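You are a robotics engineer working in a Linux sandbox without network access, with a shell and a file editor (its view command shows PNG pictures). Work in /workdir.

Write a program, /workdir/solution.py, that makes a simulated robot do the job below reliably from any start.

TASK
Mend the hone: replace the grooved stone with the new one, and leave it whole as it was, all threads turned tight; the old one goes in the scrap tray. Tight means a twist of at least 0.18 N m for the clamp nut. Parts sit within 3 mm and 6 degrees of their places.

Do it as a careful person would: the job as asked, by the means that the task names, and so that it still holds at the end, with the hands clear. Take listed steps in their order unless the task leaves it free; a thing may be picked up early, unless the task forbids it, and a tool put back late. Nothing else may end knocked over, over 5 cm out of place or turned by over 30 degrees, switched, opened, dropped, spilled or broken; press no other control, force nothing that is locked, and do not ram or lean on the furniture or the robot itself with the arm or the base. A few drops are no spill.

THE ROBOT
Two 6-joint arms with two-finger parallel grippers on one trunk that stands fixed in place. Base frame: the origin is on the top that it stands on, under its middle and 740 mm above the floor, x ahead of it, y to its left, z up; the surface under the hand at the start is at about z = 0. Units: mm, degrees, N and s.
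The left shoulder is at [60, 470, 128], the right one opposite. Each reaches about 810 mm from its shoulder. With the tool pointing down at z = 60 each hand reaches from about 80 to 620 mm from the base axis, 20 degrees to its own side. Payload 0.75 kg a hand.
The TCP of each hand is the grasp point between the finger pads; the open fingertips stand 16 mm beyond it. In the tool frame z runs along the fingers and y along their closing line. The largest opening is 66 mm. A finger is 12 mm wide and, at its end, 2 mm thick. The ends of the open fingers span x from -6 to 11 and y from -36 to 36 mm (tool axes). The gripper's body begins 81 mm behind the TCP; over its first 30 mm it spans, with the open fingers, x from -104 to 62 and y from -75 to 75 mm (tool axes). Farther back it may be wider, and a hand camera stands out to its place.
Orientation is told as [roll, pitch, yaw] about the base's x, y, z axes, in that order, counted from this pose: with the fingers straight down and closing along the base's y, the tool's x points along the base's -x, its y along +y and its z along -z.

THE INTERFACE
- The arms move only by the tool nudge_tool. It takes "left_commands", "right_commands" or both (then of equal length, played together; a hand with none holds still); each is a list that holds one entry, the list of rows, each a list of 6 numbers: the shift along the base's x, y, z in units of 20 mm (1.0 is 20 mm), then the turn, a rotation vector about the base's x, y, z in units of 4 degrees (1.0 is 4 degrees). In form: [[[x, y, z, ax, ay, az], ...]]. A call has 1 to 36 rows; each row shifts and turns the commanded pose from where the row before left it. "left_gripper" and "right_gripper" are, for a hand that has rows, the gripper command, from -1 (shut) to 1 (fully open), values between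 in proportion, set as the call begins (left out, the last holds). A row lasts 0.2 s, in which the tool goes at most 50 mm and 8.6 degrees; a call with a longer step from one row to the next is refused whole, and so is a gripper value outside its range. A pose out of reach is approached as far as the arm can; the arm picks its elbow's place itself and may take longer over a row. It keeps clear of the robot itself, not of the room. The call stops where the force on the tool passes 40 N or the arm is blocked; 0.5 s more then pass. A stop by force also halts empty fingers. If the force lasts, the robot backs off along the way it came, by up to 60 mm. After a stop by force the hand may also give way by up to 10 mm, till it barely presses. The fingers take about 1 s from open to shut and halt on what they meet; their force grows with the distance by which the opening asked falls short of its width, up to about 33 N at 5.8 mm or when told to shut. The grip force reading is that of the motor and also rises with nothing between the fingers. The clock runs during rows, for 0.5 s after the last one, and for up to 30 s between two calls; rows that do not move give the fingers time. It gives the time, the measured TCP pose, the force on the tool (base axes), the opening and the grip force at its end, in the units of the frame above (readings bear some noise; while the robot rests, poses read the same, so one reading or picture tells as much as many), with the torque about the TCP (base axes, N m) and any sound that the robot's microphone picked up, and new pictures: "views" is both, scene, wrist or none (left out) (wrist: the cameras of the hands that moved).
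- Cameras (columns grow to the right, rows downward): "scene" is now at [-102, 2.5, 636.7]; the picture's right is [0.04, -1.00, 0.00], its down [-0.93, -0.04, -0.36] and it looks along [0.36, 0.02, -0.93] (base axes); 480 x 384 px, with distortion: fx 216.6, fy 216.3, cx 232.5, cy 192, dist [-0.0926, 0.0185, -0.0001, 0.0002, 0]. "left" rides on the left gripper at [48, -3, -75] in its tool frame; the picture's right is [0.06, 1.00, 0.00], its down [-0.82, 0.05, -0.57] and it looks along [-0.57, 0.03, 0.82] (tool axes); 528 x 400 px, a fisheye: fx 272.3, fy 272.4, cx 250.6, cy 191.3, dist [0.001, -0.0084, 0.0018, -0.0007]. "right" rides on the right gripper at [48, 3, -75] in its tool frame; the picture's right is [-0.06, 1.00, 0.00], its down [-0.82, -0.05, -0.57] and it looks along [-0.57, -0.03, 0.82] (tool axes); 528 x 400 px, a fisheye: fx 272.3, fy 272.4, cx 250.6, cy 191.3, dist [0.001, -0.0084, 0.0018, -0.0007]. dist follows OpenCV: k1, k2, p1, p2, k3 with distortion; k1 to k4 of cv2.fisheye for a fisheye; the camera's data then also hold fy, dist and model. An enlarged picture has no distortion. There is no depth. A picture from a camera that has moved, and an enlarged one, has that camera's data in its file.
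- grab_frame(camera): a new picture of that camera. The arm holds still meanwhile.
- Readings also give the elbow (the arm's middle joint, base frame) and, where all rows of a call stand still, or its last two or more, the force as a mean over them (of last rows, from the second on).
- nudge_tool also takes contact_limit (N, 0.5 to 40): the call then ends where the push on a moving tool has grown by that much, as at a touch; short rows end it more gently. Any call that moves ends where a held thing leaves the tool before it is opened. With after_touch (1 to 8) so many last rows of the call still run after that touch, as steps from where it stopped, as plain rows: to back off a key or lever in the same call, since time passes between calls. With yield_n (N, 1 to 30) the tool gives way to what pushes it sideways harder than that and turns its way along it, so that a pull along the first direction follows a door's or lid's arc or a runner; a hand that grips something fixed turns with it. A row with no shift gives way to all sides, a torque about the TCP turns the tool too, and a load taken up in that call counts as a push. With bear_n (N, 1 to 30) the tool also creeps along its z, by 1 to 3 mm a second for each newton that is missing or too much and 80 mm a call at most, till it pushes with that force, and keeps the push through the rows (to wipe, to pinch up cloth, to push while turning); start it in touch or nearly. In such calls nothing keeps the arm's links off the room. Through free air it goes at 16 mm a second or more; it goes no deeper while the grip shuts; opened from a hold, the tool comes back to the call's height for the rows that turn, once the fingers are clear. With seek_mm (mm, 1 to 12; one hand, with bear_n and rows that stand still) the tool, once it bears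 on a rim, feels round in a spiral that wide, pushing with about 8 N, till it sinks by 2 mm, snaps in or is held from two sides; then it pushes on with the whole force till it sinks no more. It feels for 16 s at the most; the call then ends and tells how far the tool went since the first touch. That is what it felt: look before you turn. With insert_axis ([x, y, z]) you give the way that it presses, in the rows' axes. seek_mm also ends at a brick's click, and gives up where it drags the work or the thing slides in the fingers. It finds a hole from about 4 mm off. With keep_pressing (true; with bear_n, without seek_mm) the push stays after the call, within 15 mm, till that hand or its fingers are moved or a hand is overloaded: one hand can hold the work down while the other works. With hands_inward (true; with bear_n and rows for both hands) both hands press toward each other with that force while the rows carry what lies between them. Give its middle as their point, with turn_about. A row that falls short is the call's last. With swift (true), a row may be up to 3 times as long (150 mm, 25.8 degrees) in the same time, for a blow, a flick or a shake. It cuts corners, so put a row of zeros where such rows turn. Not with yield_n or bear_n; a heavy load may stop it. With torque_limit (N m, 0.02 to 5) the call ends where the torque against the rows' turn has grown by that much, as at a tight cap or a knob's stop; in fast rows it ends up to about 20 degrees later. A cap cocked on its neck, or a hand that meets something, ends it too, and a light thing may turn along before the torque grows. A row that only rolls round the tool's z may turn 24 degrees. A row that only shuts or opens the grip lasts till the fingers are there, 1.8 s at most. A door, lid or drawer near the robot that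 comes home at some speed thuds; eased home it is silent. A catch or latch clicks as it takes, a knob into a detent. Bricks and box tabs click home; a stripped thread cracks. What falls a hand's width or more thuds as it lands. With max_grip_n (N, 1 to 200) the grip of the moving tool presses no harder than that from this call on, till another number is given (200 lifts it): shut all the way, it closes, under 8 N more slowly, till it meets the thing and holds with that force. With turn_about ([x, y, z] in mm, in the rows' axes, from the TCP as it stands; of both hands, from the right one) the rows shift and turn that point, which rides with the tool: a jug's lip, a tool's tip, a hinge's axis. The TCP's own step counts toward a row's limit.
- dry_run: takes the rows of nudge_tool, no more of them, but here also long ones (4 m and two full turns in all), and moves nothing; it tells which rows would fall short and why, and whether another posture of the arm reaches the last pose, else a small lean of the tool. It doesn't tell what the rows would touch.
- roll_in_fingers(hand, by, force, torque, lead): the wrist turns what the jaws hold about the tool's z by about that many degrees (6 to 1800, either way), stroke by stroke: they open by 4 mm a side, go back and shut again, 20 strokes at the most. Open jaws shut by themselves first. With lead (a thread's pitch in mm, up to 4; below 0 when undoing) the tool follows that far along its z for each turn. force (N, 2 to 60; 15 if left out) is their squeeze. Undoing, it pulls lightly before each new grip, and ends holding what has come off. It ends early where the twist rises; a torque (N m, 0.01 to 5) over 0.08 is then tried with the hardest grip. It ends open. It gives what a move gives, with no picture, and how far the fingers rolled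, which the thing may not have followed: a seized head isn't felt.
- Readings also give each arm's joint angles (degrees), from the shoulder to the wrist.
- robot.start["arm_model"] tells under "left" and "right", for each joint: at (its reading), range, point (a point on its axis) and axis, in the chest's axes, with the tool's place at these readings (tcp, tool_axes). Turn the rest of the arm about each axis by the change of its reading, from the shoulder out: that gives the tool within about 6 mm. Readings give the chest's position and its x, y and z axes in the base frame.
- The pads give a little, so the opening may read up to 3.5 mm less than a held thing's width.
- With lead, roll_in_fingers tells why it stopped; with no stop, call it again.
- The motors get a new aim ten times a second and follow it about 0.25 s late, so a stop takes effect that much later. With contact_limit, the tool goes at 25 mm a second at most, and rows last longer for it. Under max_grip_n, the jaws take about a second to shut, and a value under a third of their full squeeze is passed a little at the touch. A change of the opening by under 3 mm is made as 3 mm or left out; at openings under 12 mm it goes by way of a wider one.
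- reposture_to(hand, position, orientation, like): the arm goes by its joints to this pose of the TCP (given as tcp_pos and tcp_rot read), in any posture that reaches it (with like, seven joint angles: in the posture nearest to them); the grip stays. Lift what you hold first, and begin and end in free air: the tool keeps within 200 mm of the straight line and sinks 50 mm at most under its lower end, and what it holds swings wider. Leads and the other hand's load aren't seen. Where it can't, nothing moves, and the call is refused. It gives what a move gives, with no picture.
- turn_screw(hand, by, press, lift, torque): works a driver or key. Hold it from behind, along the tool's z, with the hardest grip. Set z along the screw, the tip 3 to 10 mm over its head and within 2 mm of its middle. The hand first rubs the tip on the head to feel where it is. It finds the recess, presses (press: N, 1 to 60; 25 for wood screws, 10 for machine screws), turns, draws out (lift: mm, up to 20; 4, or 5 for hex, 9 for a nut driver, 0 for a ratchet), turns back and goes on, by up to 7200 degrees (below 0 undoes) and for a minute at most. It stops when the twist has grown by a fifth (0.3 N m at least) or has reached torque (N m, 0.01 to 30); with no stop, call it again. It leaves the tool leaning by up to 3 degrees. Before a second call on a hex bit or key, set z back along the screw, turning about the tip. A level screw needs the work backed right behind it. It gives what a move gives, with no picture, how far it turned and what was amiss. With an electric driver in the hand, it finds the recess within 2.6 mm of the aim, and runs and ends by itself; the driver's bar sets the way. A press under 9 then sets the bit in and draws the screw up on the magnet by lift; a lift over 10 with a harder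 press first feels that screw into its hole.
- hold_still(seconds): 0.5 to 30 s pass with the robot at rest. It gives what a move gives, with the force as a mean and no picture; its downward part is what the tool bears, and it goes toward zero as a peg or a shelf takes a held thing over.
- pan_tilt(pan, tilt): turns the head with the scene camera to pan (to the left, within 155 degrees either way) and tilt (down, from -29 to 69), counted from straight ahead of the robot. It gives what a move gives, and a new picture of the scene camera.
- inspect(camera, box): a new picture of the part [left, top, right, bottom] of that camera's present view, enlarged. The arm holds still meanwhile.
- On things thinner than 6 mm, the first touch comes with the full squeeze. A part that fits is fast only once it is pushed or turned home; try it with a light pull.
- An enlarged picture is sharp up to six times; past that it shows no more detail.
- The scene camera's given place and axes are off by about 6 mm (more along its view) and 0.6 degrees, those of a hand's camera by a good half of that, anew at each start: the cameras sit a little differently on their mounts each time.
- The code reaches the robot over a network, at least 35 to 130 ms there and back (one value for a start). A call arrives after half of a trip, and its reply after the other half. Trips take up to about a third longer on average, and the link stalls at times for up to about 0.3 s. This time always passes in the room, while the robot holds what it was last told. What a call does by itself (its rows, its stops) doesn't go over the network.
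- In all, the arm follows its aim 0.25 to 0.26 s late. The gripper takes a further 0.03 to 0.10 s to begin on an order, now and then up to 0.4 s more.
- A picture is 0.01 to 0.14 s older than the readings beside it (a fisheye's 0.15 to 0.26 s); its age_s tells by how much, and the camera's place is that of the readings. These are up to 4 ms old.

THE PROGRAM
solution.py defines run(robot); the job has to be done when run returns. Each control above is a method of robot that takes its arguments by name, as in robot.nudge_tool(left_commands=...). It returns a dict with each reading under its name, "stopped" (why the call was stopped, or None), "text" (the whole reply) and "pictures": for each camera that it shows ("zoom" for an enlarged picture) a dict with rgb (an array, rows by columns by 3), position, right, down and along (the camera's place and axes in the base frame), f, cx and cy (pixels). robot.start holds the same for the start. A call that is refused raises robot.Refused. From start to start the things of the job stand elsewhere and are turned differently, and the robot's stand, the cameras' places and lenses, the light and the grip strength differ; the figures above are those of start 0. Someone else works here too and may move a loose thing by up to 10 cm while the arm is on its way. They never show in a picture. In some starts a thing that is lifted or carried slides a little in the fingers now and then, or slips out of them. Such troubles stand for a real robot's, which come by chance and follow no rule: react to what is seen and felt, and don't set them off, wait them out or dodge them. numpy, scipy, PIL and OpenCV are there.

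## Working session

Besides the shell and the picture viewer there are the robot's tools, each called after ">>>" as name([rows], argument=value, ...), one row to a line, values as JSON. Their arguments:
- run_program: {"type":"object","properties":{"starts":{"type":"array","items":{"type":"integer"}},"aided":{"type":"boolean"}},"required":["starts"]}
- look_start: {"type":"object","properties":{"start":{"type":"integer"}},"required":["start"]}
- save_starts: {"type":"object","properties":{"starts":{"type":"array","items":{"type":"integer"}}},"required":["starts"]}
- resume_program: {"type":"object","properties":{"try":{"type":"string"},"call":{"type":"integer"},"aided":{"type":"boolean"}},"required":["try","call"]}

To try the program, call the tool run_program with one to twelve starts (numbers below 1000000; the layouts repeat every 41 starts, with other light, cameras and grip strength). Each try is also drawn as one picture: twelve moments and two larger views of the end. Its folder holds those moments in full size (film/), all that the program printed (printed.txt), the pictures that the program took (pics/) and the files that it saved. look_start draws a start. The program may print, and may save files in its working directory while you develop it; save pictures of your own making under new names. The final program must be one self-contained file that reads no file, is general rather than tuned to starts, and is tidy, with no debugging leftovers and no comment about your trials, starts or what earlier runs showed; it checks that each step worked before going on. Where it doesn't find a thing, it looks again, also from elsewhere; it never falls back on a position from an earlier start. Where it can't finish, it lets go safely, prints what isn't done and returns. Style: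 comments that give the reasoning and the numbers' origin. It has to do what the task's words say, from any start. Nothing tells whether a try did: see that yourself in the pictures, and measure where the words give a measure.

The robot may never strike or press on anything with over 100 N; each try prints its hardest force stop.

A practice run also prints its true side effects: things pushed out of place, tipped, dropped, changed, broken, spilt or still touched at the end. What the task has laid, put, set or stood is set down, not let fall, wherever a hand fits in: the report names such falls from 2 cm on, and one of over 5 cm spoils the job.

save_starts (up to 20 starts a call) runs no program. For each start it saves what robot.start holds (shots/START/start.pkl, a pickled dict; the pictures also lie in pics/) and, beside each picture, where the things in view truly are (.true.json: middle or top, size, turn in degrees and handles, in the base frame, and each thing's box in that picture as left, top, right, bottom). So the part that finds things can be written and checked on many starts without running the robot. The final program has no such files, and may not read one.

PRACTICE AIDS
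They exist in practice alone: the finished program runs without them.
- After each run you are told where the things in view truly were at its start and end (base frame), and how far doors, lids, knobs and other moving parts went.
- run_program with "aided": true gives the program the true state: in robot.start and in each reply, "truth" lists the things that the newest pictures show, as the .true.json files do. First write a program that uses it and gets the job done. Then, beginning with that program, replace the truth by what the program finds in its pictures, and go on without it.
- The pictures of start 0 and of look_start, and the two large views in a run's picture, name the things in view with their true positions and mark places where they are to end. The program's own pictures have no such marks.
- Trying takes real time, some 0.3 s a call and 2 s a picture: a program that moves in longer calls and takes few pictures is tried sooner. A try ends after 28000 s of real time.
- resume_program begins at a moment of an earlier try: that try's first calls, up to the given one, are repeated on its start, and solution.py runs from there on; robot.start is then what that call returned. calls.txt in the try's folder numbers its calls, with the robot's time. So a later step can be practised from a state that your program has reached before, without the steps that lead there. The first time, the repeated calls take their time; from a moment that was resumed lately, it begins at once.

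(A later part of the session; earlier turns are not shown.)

View /workdir/pics/m.png

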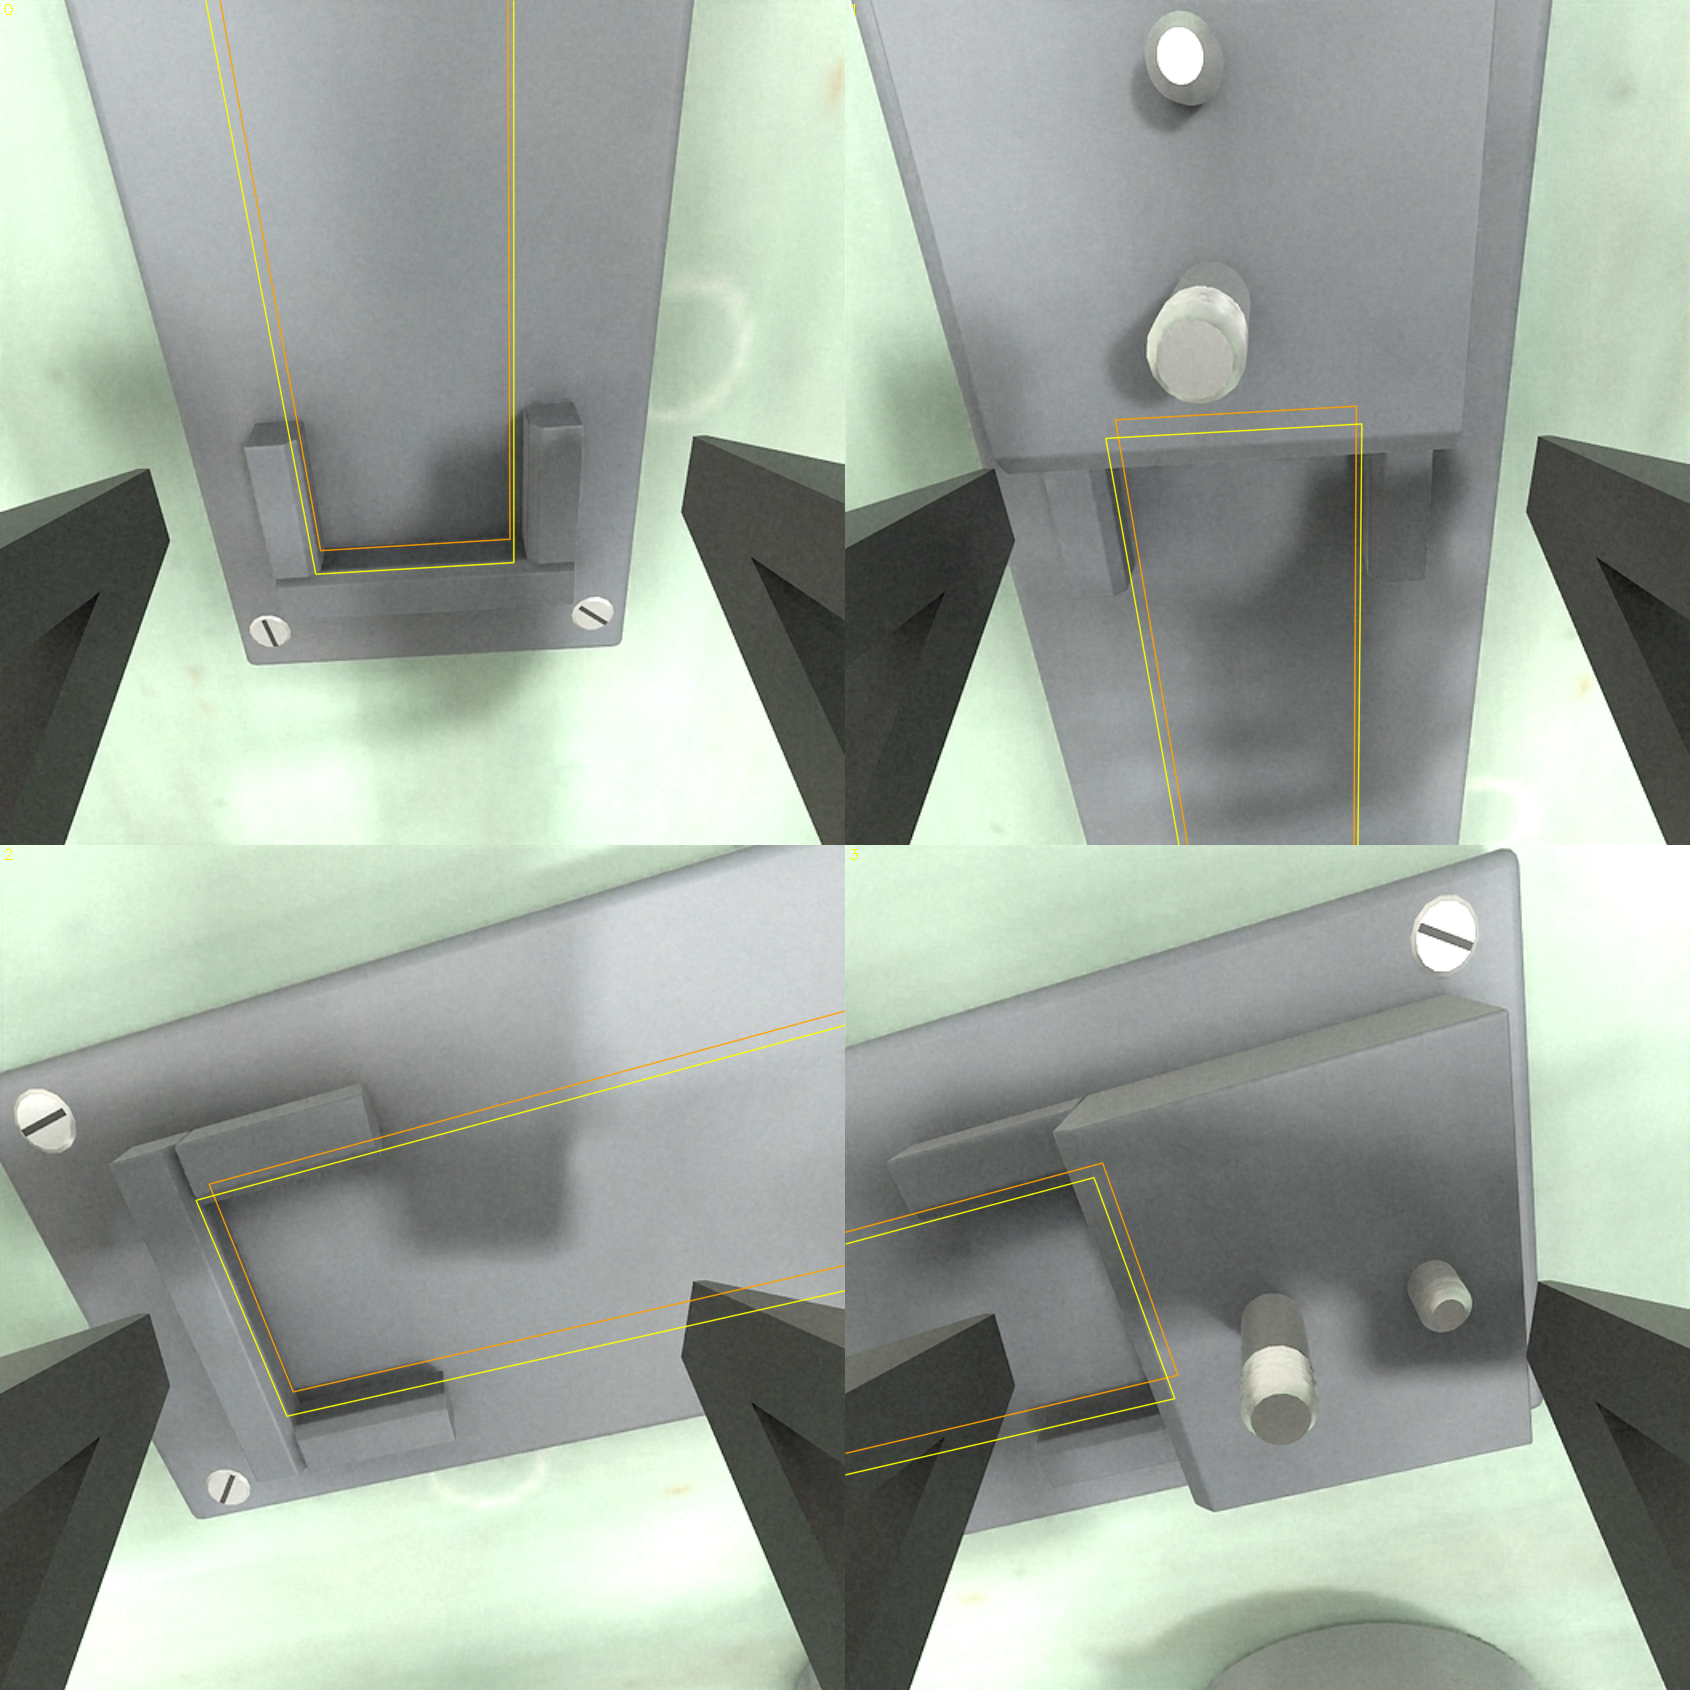

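```bash
cd /workdir; ls; wc -l src/*; cat build.sh; cat src/00_head.py src/10_geo.py src/20_model.py
```

```text
build.sh
dev
exp.py
mont.py
pics
runs
shots
solution.py
src
start0
tab.py
    4 src/00_head.py
   70 src/10_geo.py
   73 src/20_model.py
  197 src/30_view.py
   96 src/35_search.py
  202 src/40_hand.py
  313 src/50_job.py
  955 total
cd /workdir; cat src/*.py > dev/sol.py
import cv2
import numpy as np
from scipy.spatial.transform import Rotation

# ---------------------------------------------------------------- geometry
# A pose is a 4 x 4 matrix; lengths are in mm, angles in degrees.

inv = np.linalg.inv
norm = np.linalg.norm


def turn(vector):
    return Rotation.from_rotvec(vector, degrees=True).as_matrix()


def turn_vector(matrix):
    return Rotation.from_matrix(matrix).as_rotvec(degrees=True)


def pose(place=(0, 0, 0), axes=None):
    result = np.eye(4)
    result[:3, 3] = place
    if axes is not None:
        result[:3, :3] = axes
    return result


def flat(x, y, z=0.0, yaw=0.0):
    """A level pose."""
    return pose((x, y, z), turn((0, 0, yaw)))


def pose_of(six):
    return pose(six[:3], turn(six[3:]))


def six_of(frame):
    return np.r_[frame[:3, 3], turn_vector(frame[:3, :3])]


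def gap(target, now):
    """Shift and turn, in base axes, that lead from one pose to another."""
    return np.r_[target[:3, 3] - now[:3, 3], turn_vector(target[:3, :3] @ now[:3, :3].T)]


def stepped(frame, step):
    return pose(frame[:3, 3] + step[:3], turn(step[3:]) @ frame[:3, :3])


def above(tool, height):
    """The pose so far back along a downward tool's own axis."""
    return tool @ pose((0, 0, -height))


def carry(frame, points):
    return np.asarray(points, float) @ frame[:3, :3].T + frame[:3, 3]


def yaw_of(frame):
    return np.degrees(np.arctan2(frame[1, 0], frame[0, 0]))


def tilt_of(frame):
    return np.degrees(np.arccos(np.clip(frame[2, 2], -1, 1)))


def wrap(angle, period=360.0):
    return (angle + period / 2) % period - period / 2


def ramp(value, zero, one):
    return np.clip((value - zero) / (one - zero), 0, 1)


# ---------------------------------------------------------------- the things
# Sizes are measured from camera pictures. Boxes are (lowest corner, highest corner).
# The hone's frame lies on the table under the stud, x from the stone toward the dowel.
# A loose part's frame lies in its middle, x along its length.

PLATE = ((-179, -40, 0), (41, 40, 12))
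BLOCK = ((-19, -25, 12), (31, 25, 38))          # carries the stud and the dowel
SCREWS = [(x, y, 12) for x in (-169.7, 31.5) for y in (-33.3, 33.3)]
SCREW_RADIUS = 3.7
STONE = ((-65, -18, -13), (65, 18, 13))
CLAMP = ((-39, -18, -7), (39, 18, 7))           # its holes lie on the +x side
NUT = ((-11, -11, -7), (11, 11, 7))             # stands for the round nut in sight tests
NUT_RADIUS = 12.65                              # of its flat top
DOWEL_HOLE = 28.5                               # along the clamp
TRAY = ((-95, -55, -12.5), (95, 55, 12.5))
TRUNK_RADIUS = 58.0                             # the robot's own foot, at the base's origin
STONE_SEAT, CLAMP_SEAT, NUT_SEAT = flat(-84, 0, 25), flat(-8, 0, 45), flat(0, 0, 59)

# A finger's outline as its hand camera sees it (tool frame, y from the pad): the two
# corners of the tip, a point down the pad's edge and a point along the finger's back.
FINGER = np.array([[9.14, 0.22, 15.88], [-0.85, -0.1, 15.07],
                   [-19.44, 5.15, -35.26], [23.25, 33.29, -55.75]])
DOWN = np.diag([1.0, -1.0, -1.0])               # tool axes: fingers down, camera toward +x


def box_outline(box, eye, spacing=4.0):
    """Points, directions and outward normals along a box's silhouette, seen from eye."""
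    low, high = np.array(box, float)
    points, along, outward = [], [], []
    for a in range(3):
        b, c = (a + 1) % 3, (a + 2) % 3
        for sb, sc in ((-1, -1), (-1, 1), (1, -1), (1, 1)):
            at_b, at_c = (high if sb > 0 else low)[b], (high if sc > 0 else low)[c]
            if (sb * (eye[b] - at_b) > 0) == (sc * (eye[c] - at_c) > 0):
                continue
            count = max(2, int((high[a] - low[a]) / spacing))
            edge = np.zeros((count, 3))
            edge[:, a], edge[:, b], edge[:, c] = np.linspace(low[a] + 2, high[a] - 2, count), at_b, at_c
            points.append(edge)
            along.append(np.tile(np.eye(3)[a], (count, 1)))
            outward.append(np.tile(sb * np.eye(3)[b] + sc * np.eye(3)[c], (count, 1)))
    return np.vstack(points), np.vstack(along), np.vstack(outward)


def circle(middle, radius, count=12):
    angle = np.arange(count) * 2 * np.pi / count + 0.1
    outward = np.c_[np.cos(angle), np.sin(angle), 0 * angle]
    return np.array(middle) + radius * outward, outward[:, [1, 0, 2]] * [-1, 1, 0], outward


def finger_outline(opening):
    tip, heel, pad, back = FINGER
    points, along, outward = [], [], []
    for mirror in (np.array([1, 1, 1]), np.array([1, -1, 1])):
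        for a, b, out, share in ((tip, heel, (0, -1, 0), np.linspace(0.25, 0.75, 5)),
                                 (heel, pad, (-0.3, -1, 0), np.linspace(0.06, 0.75, 14)),
                                 (tip, back, (1, 0.3, 0.5), np.linspace(0.08, 0.75, 12))):
            points.append((a + share[:, None] * (b - a) + [0, opening / 2, 0]) * mirror)
            along.append(np.tile((b - a) / norm(b - a) * mirror, (len(share), 1)))
            outward.append(np.tile(out * mirror, (len(share), 1)))
    return np.vstack(points), np.vstack(along), np.vstack(outward)


def screened(eye, points, frame, box, margin=2.0):
    """Which of the points a box, standing at frame, hides from eye."""
    local = inv(frame)
    eye, ray = carry(local, eye), carry(local, points) - carry(local, eye)
    ray[np.abs(ray) < 1e-9] = 1e-9
    a, b = (np.array(box[0]) - margin - eye) / ray, (np.array(box[1]) + margin - eye) / ray
    enter, leave = np.minimum(a, b).max(1), np.maximum(a, b).min(1)
    return (enter < leave) & (enter < 1) & (leave > 0)
```

```bash
cd /workdir; cat src/30_view.py src/35_search.py
```

```text
# ---------------------------------------------------------------- pictures

def sample(image, pixels):
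    """Bilinear values of an image at an array (n, m, 2) of pixels."""
    pixels = np.clip(pixels, -1000, 3000).astype(np.float32)
    return cv2.remap(image, pixels[..., 0], pixels[..., 1], cv2.INTER_LINEAR,
                     borderMode=cv2.BORDER_REPLICATE)


class View:
    """A picture, its camera's pose, and maps that tell how well a pixel fits a colour."""

    def __init__(self, picture, camera=None):
        self.lens = picture
        if camera is None:
            u, _, v = np.linalg.svd(np.c_[picture["right"], picture["down"], picture["along"]])
            camera = pose(picture["position"], u @ v)
        self.camera, self.eye = camera, camera[:3, 3]
        self.image = cv2.GaussianBlur(picture["rgb"].astype(np.float32), (0, 0), 0.6)
        # Ratios of the channels hold in light and shade alike.
        r, g, b = np.moveaxis(np.log(cv2.GaussianBlur(self.image, (0, 0), 0.8) + 8), 2, 0)
        green = g - (r + b) / 2
        table = (green > 0.05) & (g > r) & (g > b) & (g > 4.2)
        usual = np.percentile(green[table], 80) if table.sum() > 500 else 0.13
        bright = (r + g + b) / 3
        # Under any colour cast the table is 0.10 to 0.13 greener than grey things are.
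        bare = ramp(green, usual - 0.105, usual - 0.045) * ramp(r - g, 0.08, 0)
        grey = (1 - bare) * ramp(r - b, 0.35, 0.2)
        self.maps = {
            "table": bare * ramp(bright, 3.6, 4.1),
            "solid": 1 - bare,
            "grey": grey,
            "pale": grey * ramp(bright, 4.1, 4.5),
            "red": ramp(r - g, 0.45, 0.7) * ramp(g - b, 0.4, 0.25),
            "orange": ramp(r - b, 0.25, 0.5) * ramp(g - b, 0.12, 0.25) * ramp(r - g, 0, 0.1),
            "bright": bright,
            "black": ramp(bright, 4.5, 3.8),
        }
        self.clear = np.zeros(bright.shape, np.float32)
        self.clear[5:-5, 5:-5] = 1
        if picture.get("model") == "fisheye":
            # The lens's circle ends 60 degrees off the axis.
            rows, columns = np.indices(bright.shape)
            self.clear *= np.hypot(columns - picture["cx"], rows - picture["cy"]) < picture["f"]
        self.held = []

    def project(self, points):
        lens = self.lens
        x, y, z = np.moveaxis((points - self.eye) @ self.camera[:3, :3], -1, 0)
        k = lens.get("dist")
        if lens.get("model") == "fisheye":
            r = np.hypot(x, y) + 1e-9
            s = np.arctan2(r, z) ** 2
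            scale = np.sqrt(s) * (1 + s * (k[0] + s * (k[1] + s * (k[2] + s * k[3])))) / r
            u, v = x * scale, y * scale
        else:
            u, v = x / np.maximum(z, 1), y / np.maximum(z, 1)
            if k is not None:
                s = u * u + v * v
                scale = 1 + s * (k[0] + s * (k[1] + s * k[4]))
                u, v = (u * scale + 2 * k[2] * u * v + k[3] * (s + 2 * u * u),
                        v * scale + k[2] * (s + 2 * v * v) + 2 * k[3] * u * v)
        return np.stack([lens["cx"] + lens["f"] * u, lens["cy"] + lens.get("fy", lens["f"]) * v], -1)

    def mask_fingers(self, tool, opening):
        tip, heel, pad, back = FINGER
        knuckle = tip + 0.75 * (back - tip)
        corners = np.array([heel + 1.7 * (pad - heel), heel, tip, knuckle,
                            knuckle + [0, 150, 0], pad + [-40, 150, -35], pad + [-40, 0, -35]])
        rim = np.vstack([np.linspace(a, b, 8) for a, b in zip(corners, corners[1:])])
        for side in (1, -1):
            pixels = self.project(carry(tool, (rim + [0, opening / 2, 0]) * [1, side, 1]))
            pixels = np.clip(pixels, -5000, 5000).astype(np.int32)
            cv2.fillPoly(self.clear, [pixels], 0)
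            cv2.polylines(self.clear, [pixels], True, 0, 8)

    def sees(self, points, screens=()):
        return (sample(self.clear, self.project(points)[None])[0] > 0.5) & self.unscreened(points, screens)

    def unscreened(self, points, screens=()):
        free = (points - self.eye) @ self.camera[:3, 2] > 0
        for frame, box in list(screens) + self.held:
            free &= ~screened(self.eye, points, frame, box)
        return free

    def edges(self, kind, points, along, outward, reach):
        """Looks across each model edge, within reach pixels, for the place where the colour
        map falls. Gives these places, the search directions, and where one was found."""
        at = self.project(points)
        tangent = self.project(points + 0.1 * along) - at
        tangent /= norm(tangent, axis=1)[:, None] + 1e-12
        normal = tangent[:, ::-1] * [-1, 1]
        normal *= np.where((normal * (self.project(points + 0.1 * outward) - at)).sum(1) < 0, -1, 1)[:, None]
        offsets = np.arange(-reach - 4, reach + 5.0)
        lines = [at[:, None] + offsets[:, None] * normal[:, None] + k * tangent[:, None] for k in (-1.5, 0, 1.5)]
        member = sum(sample(self.maps[kind], line) for line in lines) / 3
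        colour = sum(sample(self.image, line) for line in lines) / 3

        def moved(values, by):
            return values[:, 4 + by:len(offsets) - 4 + by]

        fall = (moved(member, -2) + moved(member, -3) - moved(member, 2) - moved(member, 3)) / 2
        score = (np.clip(fall - 0.3, 0, 0.5) * norm(moved(colour, 1) - moved(colour, -1), axis=2)
                 * np.exp(-0.5 * (offsets[4:-4] / reach) ** 2))
        best = score.argmax(1) + 4
        # The edge itself is the centroid of the colour's change around the best pixel.
        near = colour[np.arange(len(at))[:, None], best[:, None] + np.arange(-3, 4)]
        change = near[:, -2:].sum(1) - near[:, :2].sum(1)
        weight = np.clip((np.diff(near, axis=1) * change[:, None]).sum(2), 0, None) ** 2 + 1e-9
        offset = offsets[best] + weight @ np.arange(-2.5, 3) / weight.sum(1)
        return at + offset[:, None] * normal, normal, score.max(1) > 0.3


def fit(view, outline, guess, spread, reaches=(12, 6, 3), prior=None):
    """Moves a model until its outline lies on the picture's edges.

    outline(frame) lists (colour map, points, directions, normals) in the model's frame.
    spread is how far (mm and degrees, model axes) the pose may be off the prior.
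    Gives the pose and the share of the outline that the picture bears out."""
    frame, prior = guess, guess if prior is None else prior
    stiffness = 1 / np.array(spread, float) ** 2
    share = 0.0
    for reach in reaches:
        found, total = [], 0
        for kind, points, along, outward in outline(frame):
            if len(points):
                axes = frame[:3, :3].T
                pixels, normal, ok = view.edges(kind, carry(frame, points), along @ axes, outward @ axes, reach)
                found.append((points[ok], pixels[ok], normal[ok]))
                total += len(points)
        if sum(len(part[0]) for part in found) < 8:
            return guess, 0.0
        points, pixels, normal = (np.vstack(part) for part in zip(*found))

        def misses(trial):
            return ((view.project(carry(trial, points)) - pixels) * normal).sum(1)

        for _ in range(6):
            miss = misses(frame)
            slope = np.stack([(misses(frame @ step) - miss) / 1e-3 for step in SMALL_STEPS], 1)
            weight = 1 / (1 + (miss * 5 / reach) ** 2)
            frame = frame @ pose_of(-np.linalg.solve(
                slope.T @ (slope * weight[:, None]) + np.diag(stiffness),
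                slope.T @ (weight * miss) + six_of(inv(prior) @ frame) * stiffness))
        share = (np.abs(misses(frame)) < 1.2).sum() / total
    return frame, share


SMALL_STEPS = [pose_of(1e-3 * axis) for axis in np.eye(6)]


def slide(view, outline, frame, span):
    """Coarse start for fit: swings the model about the camera, by up to span degrees, to where
    its colours lie inside its outline and not outside."""
    limit = view.lens["f"] * np.radians(span)
    steps = np.arange(-limit, limit, max(1.5, limit / 18))
    shifts = np.stack(np.meshgrid(steps, steps), -1).reshape(-1, 1, 2)
    score = np.zeros(len(shifts))
    for kind, points, _, outward in outline(frame):
        if len(points) and kind != "bright":
            inner, outer = (view.project(carry(frame, points + k * outward)) for k in (-2.5, 2.5))
            score += (sample(view.maps[kind], inner + shifts) - sample(view.maps[kind], outer + shifts)).sum(1)
    right, down = np.degrees(shifts[score.argmax(), 0] / view.lens["f"])
    return view.camera @ pose(axes=turn((-down, right, 0))) @ inv(view.camera) @ frame


def visible(view, frame, kind, edges, screens=()):
    points, along, outward = edges
    seen = view.sees(carry(frame, points), screens)
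    return kind, points[seen], along[seen], outward[seen]


def hone_outline(view, clamped):
    """The plate's rim and its four screws; the red clamp too while the nut fixes it."""
    def outline(frame):
        eye = carry(inv(frame), view.eye)
        nut = [(frame @ NUT_SEAT, ((-13, -13, -5), (13, 13, 7)))]
        screens = nut + [(frame, BLOCK), (frame @ STONE_SEAT, STONE), (frame @ CLAMP_SEAT, CLAMP)]
        parts = [visible(view, frame, "solid", box_outline(PLATE, eye), screens)]
        parts += [visible(view, frame, "bright", circle(screw, SCREW_RADIUS), screens) for screw in SCREWS]
        if clamped:
            seated = np.array(CLAMP) + CLAMP_SEAT[:3, 3]
            parts.append(visible(view, frame, "red", box_outline(seated, eye, 3), nut))
        return parts
    return outline


def part_outline(view, part):
    """A block's silhouette. Of the nut only the flat top counts: its knurled side mirrors
    whatever is around it."""
    def outline(frame):
        if part.kind == "nut":
            return [visible(view, frame, part.colour, circle((0, 0, 7), NUT_RADIUS, 48))]
        return [visible(view, frame, part.colour, box_outline(part.box, carry(inv(frame), view.eye), 3))]
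    return outline


# ---------------------------------------------------------------- finding things

def patch(box, grow, hole=None):
    """Points that fill a box's plan, grown by so many mm; with hole, only a band around it."""
    low, high = np.array(box, float)[:, :2]
    points = np.stack(np.meshgrid(*(np.arange(a - grow, b + grow + 0.1, 1.5) for a, b in zip(low, high))), -1)
    points = points.reshape(-1, 2)
    if hole is None:
        return points
    return points[np.maximum(low - points, points - high).max(1) > hole]


def on_table(colour, box):
    """A thing of one colour with bare table around it, unlike its picture on the leaflet.
    A slanted view smears the outline by about half the thing's height."""
    height = box[1][2]
    return [(colour, height, patch(box, -1)), ("table", height, patch(box, height + 14, height + 2))]


# A pattern lists (colour map, height over the table, points of the plan).
PATTERNS = {
    "hone": [("red", 48, patch(((-45, -16, 0), (-14, 16, 0)), -3)),
             ("solid", 10, patch(PLATE, -2)),
             ("table", 10, patch(PLATE, 24, 8))],
    "tray": on_table("solid", TRAY) + [("pale", 4, patch(TRAY, -22))],
    "stone": on_table("orange", STONE),
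    "clamp": on_table("red", CLAMP),
    "nut": [("grey", 14, patch(NUT, -2)), ("table", 14, patch(NUT, 22, 12))],
}


def plan_points(ground, radius, cell, height=0.0):
    """A square grid over the table frame ground; rows run along its y, columns along its x."""
    steps = np.arange(-radius, radius + cell, cell)
    return carry(ground, np.dstack(np.meshgrid(steps, steps) + (np.full((len(steps),) * 2, height),)))


def from_above(view, kind, points):
    """A colour map as if seen from straight above, and where the picture shows it."""
    pixels = view.project(points)
    seen = sample(view.clear, pixels) * view.unscreened(points.reshape(-1, 3)).reshape(points.shape[:2])
    seen *= (points[..., 0] > TRUNK_RADIUS) | (np.abs(points[..., 1]) > TRUNK_RADIUS)
    return sample(view.maps[kind], pixels) * seen, seen


def search(view, name, ground, radius, cell=3.0):
    """Tries a pattern at every turn and every place within radius of the table frame ground.
    Gives the best frame, and a score from 0 to 1: the product of how well its patches fit."""
    pattern = PATTERNS[name]
    half = int(max(norm(points, axis=1).max() for _, _, points in pattern) / cell) + 2
    layers = [from_above(view, kind, plan_points(ground, radius + half * cell, cell, height))
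              for kind, height, _ in pattern]
    best = (ground, 0.0)
    for yaw in {"hone": range(0, 360, 6), "nut": [0]}.get(name, range(-90, 90, 6)):
        score = 1.0
        for (colour, seen), (_, _, points) in zip(layers, pattern):
            column, row = np.rint(points @ turn((0, 0, yaw))[:2, :2].T / cell + half).astype(int).T
            kernel = np.zeros((2 * half + 1,) * 2, np.float32)
            np.add.at(kernel, (row, column), 1 / len(points))
            # Up to four tenths of a patch may be hidden without loss.
            score = score * (cv2.matchTemplate(colour, kernel, cv2.TM_CCORR)
                             / np.maximum(cv2.matchTemplate(seen, kernel, cv2.TM_CCORR), 0.6))
        score = cv2.GaussianBlur(score, (0, 0), 1.0)
        row, column = np.unravel_index(score.argmax(), score.shape)
        if score[row, column] > best[1]:
            best = (ground @ flat(column * cell - radius, row * cell - radius, 0, yaw), score[row, column])
    return best


class Floor:
    """Where the table is bare, from the scene camera."""
    CELL, RADIUS = 5.0, 500

    def __init__(self):
        self.points = plan_points(np.eye(4), self.RADIUS, self.CELL)
        self.bare = np.zeros(self.points.shape[:2], bool)

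    def update(self, view):
        """What the black arms hide stays as it was last seen."""
        table, seen = from_above(view, "table", self.points)
        hidden = cv2.dilate(from_above(view, "black", self.points)[0], np.ones((5, 5))) > 0.3
        self.bare = np.where(hidden | (seen < 0.5), self.bare | (table > 0.6), table > 0.6)

    def within(self, frame, box, grow):
        local = carry(inv(frame), self.points)[..., :2]
        return ((local > np.array(box[0][:2]) - grow) & (local < np.array(box[1][:2]) + grow)).all(-1)

    def room(self, mask):
        """Each cell's distance from the nearest one outside the mask."""
        return cv2.distanceTransform(mask.astype(np.uint8), cv2.DIST_L2, 5) * self.CELL

    def at(self, values, point):
        column, row = np.clip(np.rint((point[:2] + self.RADIUS) / self.CELL), 0, len(values) - 1).astype(int)
        return values[row, column]
```

```bash
cd /workdir; cat src/40_hand.py
```

```text
# ---------------------------------------------------------------- the arms

class Trouble(Exception):
    """A step did not work; the scene has to be looked at anew."""


# How far each of the six joints trails its command before friction lets it go (degrees).
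STICTION = np.array([0.11, 0.75, 0.38, 0.14, 0.18, 0.12])
# A joint this near its aim (about 0.3 mm at the tool, 0.8 mm in height) is left at rest.
NEAR_ENOUGH = np.array([0.035, 0.10, 0.07, 0.09, 0.09, 0.25])
MOVING_JOINTS = [0, 1, 3, 4, 5, 6]
OPEN = 66.0
NEAR_BOX = [100, 0, 400, 300]                   # the part of a hand picture between the fingers


class Hand:
    """One arm. Its poses are those of the readings; what its camera sees is told in the same
    terms, so the arm's own error drops out wherever it looks before it acts."""

    def __init__(self, job, name):
        self.job, self.name, self.robot = job, name, job.robot
        self.side = 1 if name == "left" else -1
        self.model = self.robot.start["arm_model"][name]
        self.shoulder = np.array(self.model["point"][0][:2])
        self.mount = inv(self.tool) @ View(self.robot.start["pictures"][name]).camera
        self.aim = self.tool                    # the commanded pose
        self.sag, self.stiction = np.zeros(6), STICTION.copy()
        self.hone = None

    def read(self, what):
        return self.job.readings[f"{self.name}_{what}"]

    @property
    def tool(self):
        level = Rotation.from_euler("xyz", self.read("tcp_rot"), degrees=True).as_matrix()
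        return pose(self.read("tcp_pos"), level @ np.diag([-1.0, 1.0, -1.0]))

    @property
    def opening(self):
        return self.read("gripper_width")

    def kinematics(self, joints):
        """The tool's pose at these joint angles, and its change per degree of each joint."""
        chain, axes = np.eye(4), []
        for j, angle in zip(MOVING_JOINTS, joints):
            axis, point = np.array(self.model["axis"][j]), np.array(self.model["point"][j])
            axes.append((chain[:3, :3] @ axis, carry(chain, point)))
            rotation = turn(axis * (angle - self.model["at"][j]))
            chain = chain @ pose(point - rotation @ point, rotation)
        tool = chain @ pose(self.model["tcp"], np.array(self.model["tool_axes"]).T)
        return tool, np.array([np.r_[np.radians(np.cross(a, tool[:3, 3] - p)), a] for a, p in axes]).T

    def bearing(self, frame):
        x, y = frame[:2, 3] - self.shoulder
        return -90 * self.side + np.degrees(np.arctan2(self.side * x, -self.side * y))

    def twist(self, frame):
        """The wrist's roll at a pose: 0 where the camera faces the shoulder."""
        return wrap(yaw_of(frame) - self.bearing(frame) - 180)

    def ground(self, place, yaw):
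        """A frame that lies flat on the table. The readings' tilt error comes from the joints
        beyond the first, so it is that found at the hone, swung round with the arm."""
        swing = self.bearing(flat(*place[:2])) - self.bearing(self.hone)
        axes = turn((0, 0, swing)) @ self.hone[:3, :3] @ turn((0, 0, yaw - swing - yaw_of(self.hone)))
        return pose((*place[:2], self.hone[2, 3]), axes)

    def path(self, start, target, step):
        """Poses along a straight line, turning the way that keeps the wrist within its range."""
        swing = self.bearing(target) + self.twist(target) - self.bearing(start) - self.twist(start)
        rest = turn_vector(target[:3, :3] @ (turn((0, 0, swing)) @ start[:3, :3]).T)
        shift = target[:3, 3] - start[:3, 3]
        count = int(np.ceil(max(norm(shift) / step, (abs(swing) + norm(rest)) / 7.5, 1)))
        return [pose(start[:3, 3] + s * shift, turn(s * rest) @ turn((0, 0, s * swing)) @ start[:3, :3])
                for s in np.arange(1, count + 1) / count]

    def take_aim(self):
        """Rows are steps from a commanded pose that no reading tells; this sets it outright."""
        self.aim = self.tool
        self.job.call("reposture_to", hand=self.name, position=self.read("tcp_pos"),
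                      orientation=self.read("tcp_rot"), like=self.read("joint angles"))

    def play(self, steps, opening=None, **options):
        """Plays steps (mm and degrees) as rows. Tells whether a torque limit ended them."""
        steps = np.array(steps, float)
        if opening is not None:
            options[f"{self.name}_gripper"] = float(np.clip(2 * opening / OPEN - 1, -1, 1))
        for first in range(0, len(steps), 36):
            rows = steps[first:first + 36]
            options[f"{self.name}_commands"] = [(rows / [20, 20, 20, 4, 4, 4]).tolist()]
            stopped = self.job.call("nudge_tool", **options)["stopped"]
            if stopped:
                self.aim = self.tool            # a stop sets the command back to the readings
                if "torque_limit" in options and "torque" in stopped:
                    return True
                raise Trouble(f"the {self.name} arm was stopped ({stopped})")
            for row in rows:
                self.aim = stepped(self.aim, row)
        return False

    def command(self, aims, opening=None):
        """Sends the commanded pose through the given ones."""
        rows = []
        for before, after in zip([self.aim] + aims, aims):
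            step = gap(after, before)
            parts = int(np.ceil(max(norm(step[:3]) / 48, norm(step[3:]) / 8.4, 1)))   # a row's limits
            rows += [step / parts] * parts
        self.play(rows, opening)

    def go(self, *targets, step=30.0, opening=None, free=True):
        """Moves through the targets. Each joint's command leads by its sag and stiction, so that
        the tool arrives where it is sent. Moves through free air refine these two."""
        poses = [self.tool]
        for target in targets:
            poses += self.path(poses[-1], target, step)
        joints = np.array(self.read("joint angles"))[MOVING_JOINTS]
        slope = self.kinematics(joints)[1]
        aims = []
        for before, after in zip(poses, poses[1:]):
            change = np.linalg.solve(slope, gap(after, before))
            joints = joints + change
            way = np.sign(change) * (np.abs(change) > NEAR_ENOUGH)
            slope = self.kinematics(joints)[1]
            aims.append(stepped(after, slope @ (self.sag + way * self.stiction)))
        # The arm gets time to arrive, and is then relieved, so that it stands still for pictures.
        dwell = 3 if norm(gap(poses[-1], poses[-2])[:3]) > 9 else 2
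        self.command(aims + aims[-1:] * dwell + [stepped(poses[-1], slope @ self.sag)], opening)
        if free:
            short = np.clip(np.linalg.solve(slope, gap(poses[-1], self.tool)), -1.5, 1.5)
            far = ramp(norm(gap(poses[-1], poses[0])[:3]), 10, 60)
            self.sag = self.sag + (0.45 + 0.5 * far) * short
            self.stiction = np.clip(self.stiction + 0.35 * (1 - far) * way * short, 0.5 * STICTION, 1.6 * STICTION)

    def settle(self, target, across=0.5, along=1.2, tries=6, opening=None):
        """Repeats a move until the readings agree with the target; gives what is left."""
        for attempt in range(tries):
            miss = gap(target, self.tool)
            there = norm(miss[:2]) < across and abs(miss[2]) < along and norm(miss[3:]) < max(0.6, across)
            if (there and opening is None) or (attempt > 1 and norm(miss[:3]) > 4):
                break
            self.go(target, step=30.0 if norm(miss[:3]) > 40 else 8.0, opening=opening)
            opening = None
        return gap(target, self.tool)

    def raised(self, frame, height):
        """A pose so much higher along the true vertical, which is the hone's."""
        return stepped(frame, np.r_[height * self.hone[:3, 2], 0, 0, 0])

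    def height_over(self, frame):
        return (self.tool[:3, 3] - frame[:3, 3]) @ self.hone[:3, 2]

    def relax(self):
        self.go(self.tool, free=False)

    def tug(self):
        """Pulls up by 5 mm, which comes to about 12 N on a fixed thing; tells whether the hand rose."""
        before = self.tool
        self.go(self.raised(before, 5), step=2.5, free=False)
        if self.height_over(before) > 2.2:
            return True
        self.relax()
        return False

    def lower(self, target, start, end):
        """Goes down from start to end (heights over target) in short steps, until something bears
        the hand; the soft arm presses with about 10 N then. Gives the height reached."""
        for height in np.arange(start - 2.5, end - 2.5, -2.5):
            self.go(self.raised(target, height), step=2.5, free=False)
            if self.height_over(target) - height > 3.5:
                self.relax()
                break
        return self.height_over(target)

    def roll(self, angle, step=23.5, **options):
        """Turns the last joint alone; a positive angle is anticlockwise from above."""
        count = int(np.ceil(abs(angle) / step))
        row = np.r_[0, 0, 0, -self.aim[:3, 2] * angle / max(count, 1)]
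        return self.play([row] * count, **options)

    def grip(self, opening):
        self.play(np.zeros((1, 6)), opening)

    def look(self, box=None):
        reply = (self.robot.grab_frame(camera=self.name) if box is None
                 else self.robot.inspect(camera=self.name, box=box))
        view = View(reply["pictures"][self.name if box is None else "zoom"], self.tool @ self.mount)
        view.mask_fingers(self.tool, self.opening)
        return view

    def calibrate(self):
        """Finds where the camera sits from how it sees its own fingers. The mount is off by
        some millimetres, most along the view, and by a third of a degree."""
        reply = self.robot.grab_frame(camera=self.name)
        view = View(reply["pictures"][self.name], np.eye(4))
        edges = [("black",) + finger_outline(self.opening)]
        guess = inv(self.mount)
        tool, share = fit(view, lambda _: edges, guess, [20, 20, 20, 1.2, 1.2, 1.2], (18, 8, 4, 3))
        if share > 0.6:
            self.mount = inv(tool)
        return share > 0.6
```

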